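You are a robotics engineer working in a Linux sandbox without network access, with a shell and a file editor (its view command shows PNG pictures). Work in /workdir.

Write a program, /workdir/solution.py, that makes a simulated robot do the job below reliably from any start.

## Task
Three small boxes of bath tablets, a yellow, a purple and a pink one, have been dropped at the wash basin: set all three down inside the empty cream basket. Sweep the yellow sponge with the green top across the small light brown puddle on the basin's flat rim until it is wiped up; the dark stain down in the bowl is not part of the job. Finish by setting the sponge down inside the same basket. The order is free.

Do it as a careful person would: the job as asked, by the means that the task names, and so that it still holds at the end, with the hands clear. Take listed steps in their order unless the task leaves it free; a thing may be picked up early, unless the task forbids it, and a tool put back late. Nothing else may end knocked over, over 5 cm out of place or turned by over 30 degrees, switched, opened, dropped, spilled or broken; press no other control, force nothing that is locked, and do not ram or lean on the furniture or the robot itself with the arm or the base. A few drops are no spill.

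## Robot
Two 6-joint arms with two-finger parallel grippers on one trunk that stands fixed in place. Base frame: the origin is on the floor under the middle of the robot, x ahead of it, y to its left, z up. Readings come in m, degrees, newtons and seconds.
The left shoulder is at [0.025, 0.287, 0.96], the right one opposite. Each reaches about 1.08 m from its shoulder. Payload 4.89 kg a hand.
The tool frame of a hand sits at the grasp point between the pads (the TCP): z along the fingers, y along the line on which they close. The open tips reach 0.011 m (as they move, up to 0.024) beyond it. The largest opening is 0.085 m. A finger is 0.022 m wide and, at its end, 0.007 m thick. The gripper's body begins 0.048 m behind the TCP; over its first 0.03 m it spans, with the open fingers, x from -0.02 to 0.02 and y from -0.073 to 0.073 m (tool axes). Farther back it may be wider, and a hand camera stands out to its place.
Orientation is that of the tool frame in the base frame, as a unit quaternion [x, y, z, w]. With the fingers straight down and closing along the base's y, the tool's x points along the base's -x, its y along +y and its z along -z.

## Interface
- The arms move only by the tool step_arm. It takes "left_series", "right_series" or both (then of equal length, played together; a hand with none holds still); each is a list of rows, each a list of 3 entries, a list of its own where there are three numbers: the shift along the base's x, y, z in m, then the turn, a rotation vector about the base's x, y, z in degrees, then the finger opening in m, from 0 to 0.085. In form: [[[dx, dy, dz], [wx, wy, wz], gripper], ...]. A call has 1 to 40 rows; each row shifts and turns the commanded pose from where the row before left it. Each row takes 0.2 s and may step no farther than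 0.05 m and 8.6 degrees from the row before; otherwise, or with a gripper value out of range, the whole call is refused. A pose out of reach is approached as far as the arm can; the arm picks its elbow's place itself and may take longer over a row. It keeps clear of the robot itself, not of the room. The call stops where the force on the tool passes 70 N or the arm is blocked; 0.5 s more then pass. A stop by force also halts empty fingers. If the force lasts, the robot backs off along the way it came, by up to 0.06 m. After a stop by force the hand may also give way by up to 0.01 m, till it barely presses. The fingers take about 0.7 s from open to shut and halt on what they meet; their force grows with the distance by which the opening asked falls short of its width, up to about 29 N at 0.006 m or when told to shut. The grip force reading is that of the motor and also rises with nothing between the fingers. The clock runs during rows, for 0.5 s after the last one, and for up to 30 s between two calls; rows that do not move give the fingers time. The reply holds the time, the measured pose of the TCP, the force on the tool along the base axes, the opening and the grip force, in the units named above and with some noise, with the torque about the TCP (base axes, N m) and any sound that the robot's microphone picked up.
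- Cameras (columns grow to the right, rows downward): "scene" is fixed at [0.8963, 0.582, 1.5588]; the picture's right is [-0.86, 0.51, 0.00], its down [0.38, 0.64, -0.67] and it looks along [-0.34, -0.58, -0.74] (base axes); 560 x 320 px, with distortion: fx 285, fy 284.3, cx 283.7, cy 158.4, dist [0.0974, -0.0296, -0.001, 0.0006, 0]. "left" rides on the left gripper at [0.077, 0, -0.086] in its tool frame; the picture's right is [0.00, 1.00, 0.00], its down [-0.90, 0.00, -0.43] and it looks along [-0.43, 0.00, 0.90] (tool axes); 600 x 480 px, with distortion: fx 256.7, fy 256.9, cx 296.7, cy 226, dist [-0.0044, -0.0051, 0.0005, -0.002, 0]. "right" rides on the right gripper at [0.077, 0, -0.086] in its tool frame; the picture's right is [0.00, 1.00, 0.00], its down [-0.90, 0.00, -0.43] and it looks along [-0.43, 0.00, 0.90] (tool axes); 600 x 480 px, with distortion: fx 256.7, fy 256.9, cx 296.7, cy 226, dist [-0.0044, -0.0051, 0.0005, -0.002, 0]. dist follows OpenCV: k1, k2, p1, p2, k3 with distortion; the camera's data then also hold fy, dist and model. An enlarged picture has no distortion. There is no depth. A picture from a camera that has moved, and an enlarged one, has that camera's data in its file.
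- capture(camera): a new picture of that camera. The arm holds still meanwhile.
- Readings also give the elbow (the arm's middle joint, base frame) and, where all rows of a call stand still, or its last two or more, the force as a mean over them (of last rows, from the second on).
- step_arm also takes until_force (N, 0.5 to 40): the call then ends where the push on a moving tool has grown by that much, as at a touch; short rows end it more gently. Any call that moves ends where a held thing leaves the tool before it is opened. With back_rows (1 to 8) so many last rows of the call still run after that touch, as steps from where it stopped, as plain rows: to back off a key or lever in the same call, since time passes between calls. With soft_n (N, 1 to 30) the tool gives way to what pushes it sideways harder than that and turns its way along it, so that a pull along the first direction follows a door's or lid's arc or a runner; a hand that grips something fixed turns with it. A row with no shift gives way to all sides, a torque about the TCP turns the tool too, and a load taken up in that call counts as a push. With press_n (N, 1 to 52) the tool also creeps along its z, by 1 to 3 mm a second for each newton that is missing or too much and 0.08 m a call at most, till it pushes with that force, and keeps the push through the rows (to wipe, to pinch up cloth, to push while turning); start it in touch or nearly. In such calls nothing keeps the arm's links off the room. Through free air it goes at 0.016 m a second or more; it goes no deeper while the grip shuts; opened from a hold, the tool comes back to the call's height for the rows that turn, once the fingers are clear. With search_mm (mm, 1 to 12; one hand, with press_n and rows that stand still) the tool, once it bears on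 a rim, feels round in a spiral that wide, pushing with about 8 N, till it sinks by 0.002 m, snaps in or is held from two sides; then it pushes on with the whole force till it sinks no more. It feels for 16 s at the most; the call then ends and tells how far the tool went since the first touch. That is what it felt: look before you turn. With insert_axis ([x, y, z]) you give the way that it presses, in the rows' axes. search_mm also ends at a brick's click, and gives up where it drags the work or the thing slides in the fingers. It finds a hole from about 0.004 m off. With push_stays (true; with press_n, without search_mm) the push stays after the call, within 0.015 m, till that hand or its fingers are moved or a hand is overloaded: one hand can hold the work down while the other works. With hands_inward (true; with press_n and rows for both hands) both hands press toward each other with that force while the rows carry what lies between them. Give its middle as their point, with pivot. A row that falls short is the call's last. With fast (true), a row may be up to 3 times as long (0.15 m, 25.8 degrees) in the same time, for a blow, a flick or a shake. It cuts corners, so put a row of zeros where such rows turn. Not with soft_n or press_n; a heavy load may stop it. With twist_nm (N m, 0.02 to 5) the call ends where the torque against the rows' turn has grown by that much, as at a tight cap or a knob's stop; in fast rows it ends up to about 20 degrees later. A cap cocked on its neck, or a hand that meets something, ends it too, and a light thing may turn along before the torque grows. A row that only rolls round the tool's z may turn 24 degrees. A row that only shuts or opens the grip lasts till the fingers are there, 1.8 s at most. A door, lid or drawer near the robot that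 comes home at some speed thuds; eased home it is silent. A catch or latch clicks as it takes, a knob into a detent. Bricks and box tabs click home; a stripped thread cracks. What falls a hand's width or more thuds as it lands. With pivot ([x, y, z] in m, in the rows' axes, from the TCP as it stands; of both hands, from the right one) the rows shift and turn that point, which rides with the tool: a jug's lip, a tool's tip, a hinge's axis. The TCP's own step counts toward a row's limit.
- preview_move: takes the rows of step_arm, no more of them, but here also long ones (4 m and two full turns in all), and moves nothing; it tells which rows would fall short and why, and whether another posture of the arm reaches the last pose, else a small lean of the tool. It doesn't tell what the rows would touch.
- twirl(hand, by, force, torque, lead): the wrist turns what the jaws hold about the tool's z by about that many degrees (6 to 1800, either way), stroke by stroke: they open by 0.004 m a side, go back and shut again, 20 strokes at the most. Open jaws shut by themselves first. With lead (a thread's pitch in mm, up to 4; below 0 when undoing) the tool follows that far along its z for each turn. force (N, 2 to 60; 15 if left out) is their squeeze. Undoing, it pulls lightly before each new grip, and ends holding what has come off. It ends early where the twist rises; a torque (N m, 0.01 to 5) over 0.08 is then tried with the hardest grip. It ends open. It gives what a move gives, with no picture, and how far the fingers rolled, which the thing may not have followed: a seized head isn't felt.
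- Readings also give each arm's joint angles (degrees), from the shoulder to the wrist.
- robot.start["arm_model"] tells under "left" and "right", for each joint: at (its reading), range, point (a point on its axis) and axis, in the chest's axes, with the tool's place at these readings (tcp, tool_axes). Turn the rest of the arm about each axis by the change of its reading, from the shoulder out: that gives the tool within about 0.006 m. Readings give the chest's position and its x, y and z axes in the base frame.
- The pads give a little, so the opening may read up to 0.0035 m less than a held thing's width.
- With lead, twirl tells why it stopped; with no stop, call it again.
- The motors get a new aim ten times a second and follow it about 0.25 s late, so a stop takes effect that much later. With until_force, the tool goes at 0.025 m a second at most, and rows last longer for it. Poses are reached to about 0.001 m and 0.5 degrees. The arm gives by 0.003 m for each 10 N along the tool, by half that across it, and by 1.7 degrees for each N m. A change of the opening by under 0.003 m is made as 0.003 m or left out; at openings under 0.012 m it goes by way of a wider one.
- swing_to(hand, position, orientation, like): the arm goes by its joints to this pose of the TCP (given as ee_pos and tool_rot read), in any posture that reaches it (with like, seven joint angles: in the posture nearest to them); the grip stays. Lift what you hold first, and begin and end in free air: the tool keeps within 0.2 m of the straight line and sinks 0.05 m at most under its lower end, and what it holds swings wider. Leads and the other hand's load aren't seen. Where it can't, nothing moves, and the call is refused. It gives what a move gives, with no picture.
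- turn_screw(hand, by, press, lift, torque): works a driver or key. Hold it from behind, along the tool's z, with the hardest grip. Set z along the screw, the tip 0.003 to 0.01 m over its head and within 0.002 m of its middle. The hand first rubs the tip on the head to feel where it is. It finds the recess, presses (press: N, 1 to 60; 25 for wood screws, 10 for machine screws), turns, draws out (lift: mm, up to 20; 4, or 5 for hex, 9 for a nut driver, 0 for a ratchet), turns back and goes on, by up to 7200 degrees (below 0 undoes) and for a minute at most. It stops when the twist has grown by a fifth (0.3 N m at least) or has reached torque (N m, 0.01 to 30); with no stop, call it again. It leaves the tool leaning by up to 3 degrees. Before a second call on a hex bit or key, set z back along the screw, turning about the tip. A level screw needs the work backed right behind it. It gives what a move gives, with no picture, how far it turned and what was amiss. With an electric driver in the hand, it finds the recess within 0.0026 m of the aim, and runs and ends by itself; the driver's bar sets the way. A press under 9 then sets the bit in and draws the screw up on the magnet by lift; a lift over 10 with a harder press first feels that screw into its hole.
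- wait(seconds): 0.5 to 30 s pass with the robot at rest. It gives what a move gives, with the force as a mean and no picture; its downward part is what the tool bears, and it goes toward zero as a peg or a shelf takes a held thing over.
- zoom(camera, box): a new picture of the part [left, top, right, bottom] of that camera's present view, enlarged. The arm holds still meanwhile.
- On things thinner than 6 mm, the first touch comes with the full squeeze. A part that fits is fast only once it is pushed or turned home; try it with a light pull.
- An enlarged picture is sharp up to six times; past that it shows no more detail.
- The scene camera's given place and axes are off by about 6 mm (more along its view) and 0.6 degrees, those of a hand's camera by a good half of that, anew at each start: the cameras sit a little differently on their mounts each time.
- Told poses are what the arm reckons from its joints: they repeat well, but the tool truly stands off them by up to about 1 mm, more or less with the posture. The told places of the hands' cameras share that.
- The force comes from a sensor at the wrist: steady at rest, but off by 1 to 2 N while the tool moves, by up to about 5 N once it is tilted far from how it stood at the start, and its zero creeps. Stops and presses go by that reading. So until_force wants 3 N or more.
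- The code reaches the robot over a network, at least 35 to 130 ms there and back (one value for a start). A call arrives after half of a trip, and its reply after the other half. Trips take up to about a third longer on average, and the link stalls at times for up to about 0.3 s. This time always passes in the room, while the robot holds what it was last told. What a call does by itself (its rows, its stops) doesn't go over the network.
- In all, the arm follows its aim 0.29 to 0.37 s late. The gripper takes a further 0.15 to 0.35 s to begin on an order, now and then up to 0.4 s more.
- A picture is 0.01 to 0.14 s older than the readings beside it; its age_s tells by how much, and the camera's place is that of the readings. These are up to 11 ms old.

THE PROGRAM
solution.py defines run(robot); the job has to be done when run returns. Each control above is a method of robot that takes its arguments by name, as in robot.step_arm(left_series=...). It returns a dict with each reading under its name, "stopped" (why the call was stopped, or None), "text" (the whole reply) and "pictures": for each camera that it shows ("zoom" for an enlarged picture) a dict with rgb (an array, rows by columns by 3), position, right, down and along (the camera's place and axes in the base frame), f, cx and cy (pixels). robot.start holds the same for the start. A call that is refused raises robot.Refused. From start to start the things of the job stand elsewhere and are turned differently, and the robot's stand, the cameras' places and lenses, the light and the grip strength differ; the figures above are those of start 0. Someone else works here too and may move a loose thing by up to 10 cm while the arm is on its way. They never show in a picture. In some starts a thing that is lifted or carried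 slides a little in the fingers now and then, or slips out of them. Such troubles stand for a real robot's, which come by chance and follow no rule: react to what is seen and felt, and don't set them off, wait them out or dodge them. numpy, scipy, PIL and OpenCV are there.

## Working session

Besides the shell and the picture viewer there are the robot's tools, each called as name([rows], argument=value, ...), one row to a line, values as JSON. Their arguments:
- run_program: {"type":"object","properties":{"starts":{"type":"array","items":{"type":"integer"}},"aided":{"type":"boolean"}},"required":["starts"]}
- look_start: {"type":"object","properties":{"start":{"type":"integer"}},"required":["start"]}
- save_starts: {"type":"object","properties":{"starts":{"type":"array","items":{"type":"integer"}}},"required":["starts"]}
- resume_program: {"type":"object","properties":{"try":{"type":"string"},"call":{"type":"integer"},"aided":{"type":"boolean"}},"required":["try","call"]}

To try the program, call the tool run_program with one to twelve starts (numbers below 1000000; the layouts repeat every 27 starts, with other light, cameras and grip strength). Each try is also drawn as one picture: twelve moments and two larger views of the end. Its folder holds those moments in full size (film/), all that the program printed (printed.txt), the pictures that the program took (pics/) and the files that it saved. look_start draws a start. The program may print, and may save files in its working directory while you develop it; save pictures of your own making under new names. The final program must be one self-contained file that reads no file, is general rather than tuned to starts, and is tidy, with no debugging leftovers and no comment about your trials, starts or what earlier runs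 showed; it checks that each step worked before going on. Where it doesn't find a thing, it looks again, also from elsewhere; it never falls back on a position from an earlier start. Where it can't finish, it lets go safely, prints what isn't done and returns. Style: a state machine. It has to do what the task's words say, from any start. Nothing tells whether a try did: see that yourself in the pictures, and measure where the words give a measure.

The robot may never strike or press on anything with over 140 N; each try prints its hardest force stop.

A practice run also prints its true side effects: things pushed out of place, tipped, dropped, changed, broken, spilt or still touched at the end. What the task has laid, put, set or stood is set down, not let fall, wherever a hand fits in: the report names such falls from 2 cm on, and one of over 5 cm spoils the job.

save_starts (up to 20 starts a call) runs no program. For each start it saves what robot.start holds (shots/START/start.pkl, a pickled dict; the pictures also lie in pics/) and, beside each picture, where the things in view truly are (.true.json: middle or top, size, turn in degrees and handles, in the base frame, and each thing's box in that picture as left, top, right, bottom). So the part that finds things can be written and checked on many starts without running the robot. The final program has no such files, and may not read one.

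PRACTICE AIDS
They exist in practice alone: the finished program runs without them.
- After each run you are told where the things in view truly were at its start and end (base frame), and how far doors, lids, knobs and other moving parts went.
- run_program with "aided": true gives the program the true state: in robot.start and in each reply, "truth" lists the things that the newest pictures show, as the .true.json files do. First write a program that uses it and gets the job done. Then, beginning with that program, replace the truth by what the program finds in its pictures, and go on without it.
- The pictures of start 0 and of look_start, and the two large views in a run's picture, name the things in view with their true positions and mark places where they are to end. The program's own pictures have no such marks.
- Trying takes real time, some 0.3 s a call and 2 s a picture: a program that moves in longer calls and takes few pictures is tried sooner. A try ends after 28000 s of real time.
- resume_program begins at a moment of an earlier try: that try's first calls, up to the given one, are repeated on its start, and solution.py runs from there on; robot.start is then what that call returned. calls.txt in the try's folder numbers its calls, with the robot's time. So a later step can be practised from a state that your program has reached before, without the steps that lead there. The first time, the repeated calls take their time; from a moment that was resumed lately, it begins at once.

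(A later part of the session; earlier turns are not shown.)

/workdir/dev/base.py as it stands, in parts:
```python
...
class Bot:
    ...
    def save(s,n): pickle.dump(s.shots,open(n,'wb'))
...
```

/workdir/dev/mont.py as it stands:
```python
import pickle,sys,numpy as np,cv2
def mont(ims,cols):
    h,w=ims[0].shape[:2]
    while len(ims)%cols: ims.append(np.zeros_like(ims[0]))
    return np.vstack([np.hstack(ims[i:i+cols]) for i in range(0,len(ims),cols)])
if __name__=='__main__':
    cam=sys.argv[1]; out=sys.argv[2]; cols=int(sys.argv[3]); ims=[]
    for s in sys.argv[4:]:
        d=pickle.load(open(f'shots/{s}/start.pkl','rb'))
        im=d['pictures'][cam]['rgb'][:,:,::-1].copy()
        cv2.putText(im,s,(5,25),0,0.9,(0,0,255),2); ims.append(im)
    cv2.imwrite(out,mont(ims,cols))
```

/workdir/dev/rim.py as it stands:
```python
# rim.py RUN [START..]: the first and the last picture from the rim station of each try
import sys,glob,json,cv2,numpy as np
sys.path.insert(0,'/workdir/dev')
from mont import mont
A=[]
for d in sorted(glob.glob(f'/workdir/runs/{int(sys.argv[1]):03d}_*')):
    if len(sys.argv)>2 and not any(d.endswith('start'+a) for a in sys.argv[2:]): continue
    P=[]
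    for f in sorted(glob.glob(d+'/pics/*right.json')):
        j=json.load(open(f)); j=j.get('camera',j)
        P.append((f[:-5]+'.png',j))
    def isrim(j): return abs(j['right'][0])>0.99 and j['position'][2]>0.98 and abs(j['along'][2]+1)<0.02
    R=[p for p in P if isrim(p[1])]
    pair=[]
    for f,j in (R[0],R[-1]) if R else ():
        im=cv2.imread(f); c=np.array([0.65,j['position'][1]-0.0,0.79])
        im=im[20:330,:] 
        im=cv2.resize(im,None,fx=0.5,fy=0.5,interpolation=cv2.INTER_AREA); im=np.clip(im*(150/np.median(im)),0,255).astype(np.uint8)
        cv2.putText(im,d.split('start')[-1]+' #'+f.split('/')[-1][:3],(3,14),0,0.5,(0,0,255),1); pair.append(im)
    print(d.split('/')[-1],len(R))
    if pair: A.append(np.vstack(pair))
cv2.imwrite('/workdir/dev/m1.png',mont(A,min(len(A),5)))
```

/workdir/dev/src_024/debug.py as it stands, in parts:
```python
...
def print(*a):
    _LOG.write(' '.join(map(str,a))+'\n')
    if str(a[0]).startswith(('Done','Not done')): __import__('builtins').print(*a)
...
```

```bash
cd /workdir && cp solution.py dev/final_v3.py && cp -r src dev/src_025 && python dev/rim.py 25 2>&1 | tail -13; ls runs/025_start1033 ; grep -n "" runs/025_start1033/calls.txt | cut -c1-200 | sed -n 40,85p
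```

```text
025_start1028 2
025_start1030 2
025_start1032 2
025_start1033 2
025_start1034 2
025_start1035 2
025_start1036 2
025_start1037 2
025_start1038 2
025_start1039 2
025_start1040 2
025_start1041 2
calls.txt
film
film.png
pics
printed.txt
solution.py
40:40 116.2 s step_arm
41:41 116.4 s capture
42:42 123.1 s step_arm
43:43 126.7 s step_arm
44:44 130.2 s step_arm
45:45 130.3 s capture
46:46 135.0 s step_arm
47:47 135.1 s capture
48:48 137.7 s step_arm
49:49 140.2 s step_arm
50:50 140.4 s capture
51:51 145.9 s step_arm
52:52 146.0 s capture
53:53 147.5 s step_arm
54:54 151.3 s step_arm
55:55 154.0 s step_arm
56:56 156.3 s step_arm
57:57 158.8 s step_arm
58:58 158.9 s capture
59:59 163.5 s step_arm
60:60 167.1 s step_arm
61:61 172.0 s step_arm
62:62 172.2 s capture
63:63 176.6 s step_arm
64:64 176.7 s capture
65:65 179.1 s step_arm
66:66 181.6 s step_arm
67:67 181.7 s capture
68:68 184.2 s step_arm
69:69 187.3 s step_arm
70:70 189.7 s step_arm
71:71 189.8 s capture
72:72 193.9 s step_arm
73:73 194.0 s capture
74:74 198.5 s step_arm
75:75 198.7 s capture
76:76 201.8 s step_arm
77:77 204.3 s step_arm
78:78 204.4 s capture
79:79 207.4 s step_arm
80:80 211.8 s step_arm
81:81 211.9 s capture
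82:82 213.5 s step_arm
83:83 217.2 s step_arm
84:84 219.8 s step_arm
85:85 222.1 s step_arm
```

View /workdir/runs/025_start1033/film.png

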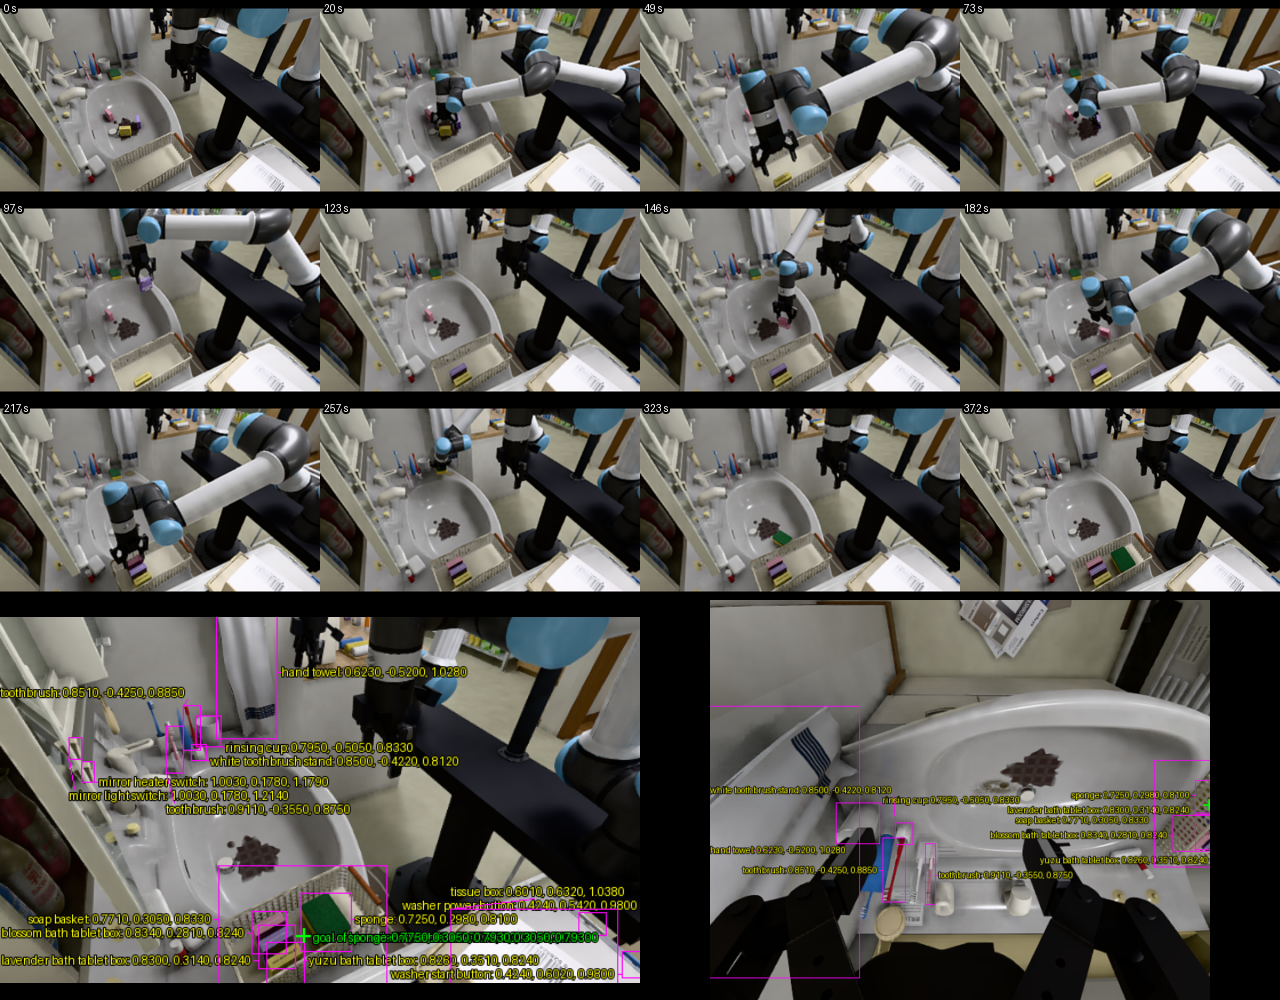

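View /workdir/dev/m1.png

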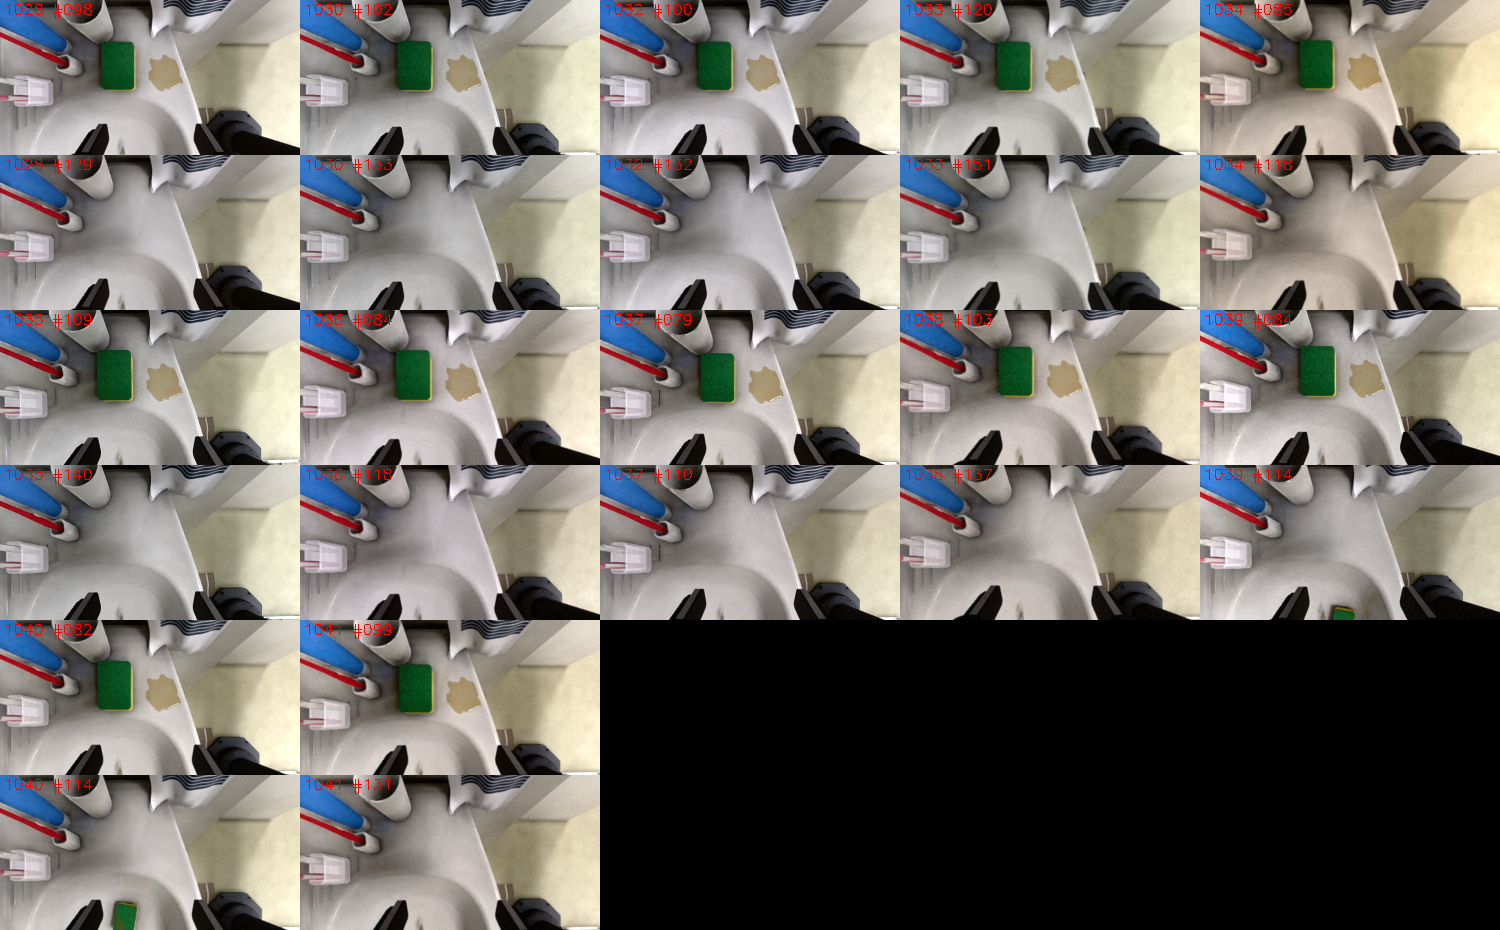

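```bash
cd /workdir && ls runs/025_start1033/pics | grep png | tr '\n' ' ' | cut -c1-1500; echo; python - <<'EOF'
from PIL import Image, ImageDraw
import glob,os
fs=sorted(glob.glob('runs/025_start1033/pics/*.png'))
sel=[f for f in fs if 60<=int(os.path.basename(f)[:3])<=82]
W,H=400,320
m=Image.new('RGB',(W*4,H*((len(sel)+3)//4)))
for i,f in enumerate(sel):
    im=Image.open(f).convert('RGB').resize((W,H)); ImageDraw.Draw(im).text((4,4),os.path.basename(f),fill=(255,0,0))
    m.paste(im,(W*(i%4),H*(i//4)))
m.save('dev/m2.png'); print(len(sel),m.size)
EOF
```

```text
000_left.png 000_right.png 000_scene.png 004_left.png 006_left.png 009_left.png 011_left.png 016_left.png 020_left.png 028_left.png 034_left.png 037_left.png 041_left.png 049_left.png 057_left.png 063_right.png 065_right.png 069_right.png 072_right.png 079_right.png 084_left.png 087_left.png 091_left.png 095_left.png 098_left.png 100_left.png 104_left.png 107_left.png 114_left.png 120_right.png 123_right.png 125_right.png 128_right.png 137_right.png 142_right.png 149_right.png 151_right.png 156_left.png 158_left.png 161_left.png 165_left.png 171_left.png 175_left.png 

5 (1600, 640)
```

```bash
cd /workdir && python - <<'EOF'
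from PIL import Image, ImageDraw
import glob,os
fs=sorted(glob.glob('runs/025_start1033/pics/*.png'))
sel=[f for f in fs if 84<=int(os.path.basename(f)[:3])<=107]
W,H=400,320
m=Image.new('RGB',(W*4,H*((len(sel)+3)//4)))
for i,f in enumerate(sel):
    im=Image.open(f).convert('RGB').resize((W,H)); ImageDraw.Draw(im).text((4,4),os.path.basename(f),fill=(255,0,0))
    m.paste(im,(W*(i%4),H*(i//4)))
m.save('dev/m2.png'); print(len(sel),m.size)
EOF
cmp solution.py runs/025_start1033/solution.py && echo same-file; cat runs/025_start10*/printed.txt | sort | uniq -c
```

```text
8 (1600, 640)
same-file
     12 Done: the rim is dry and all lies in the basket.
      1 grasp, pink box: it is not in the hand
      1 grasp, yellow box: the left arm was stopped: stopped in row 9 (left hand): the held thing left the tool; the commanded pose is now the measured one
```

View /workdir/dev/m2.png

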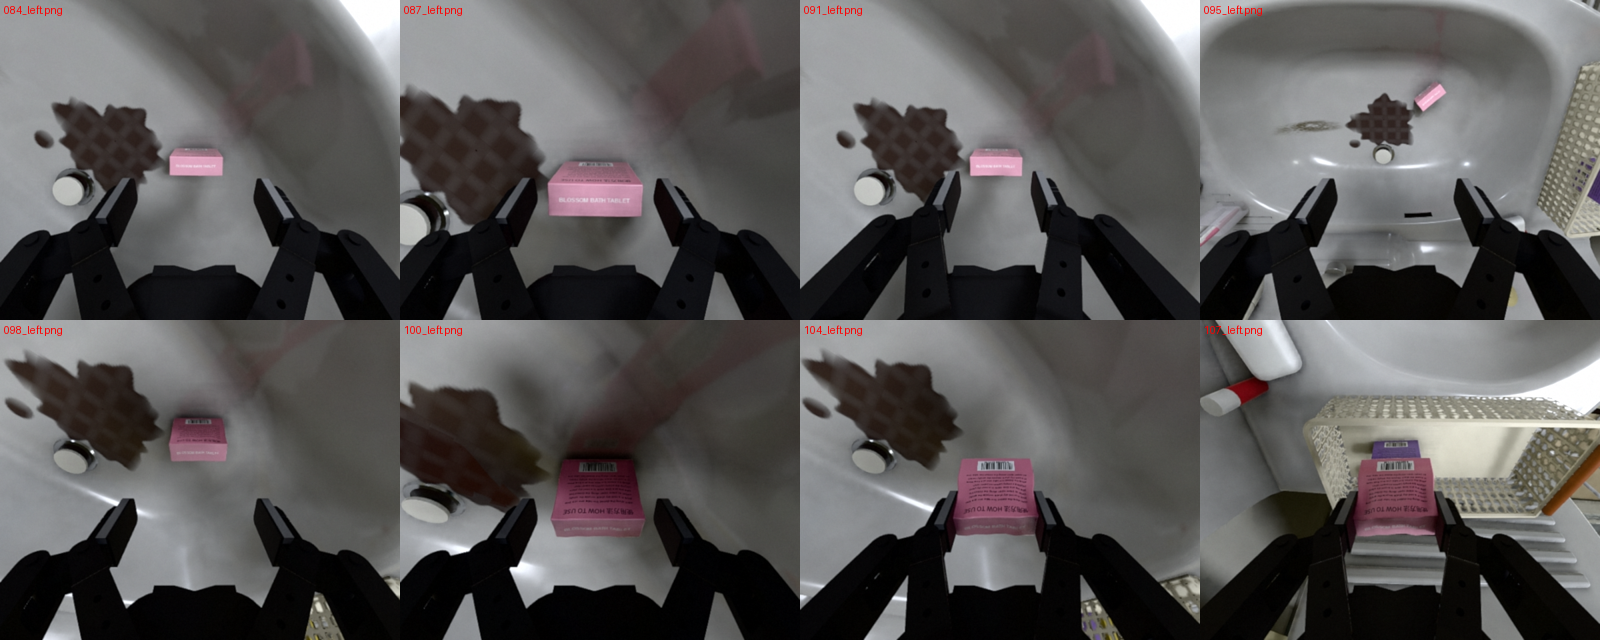

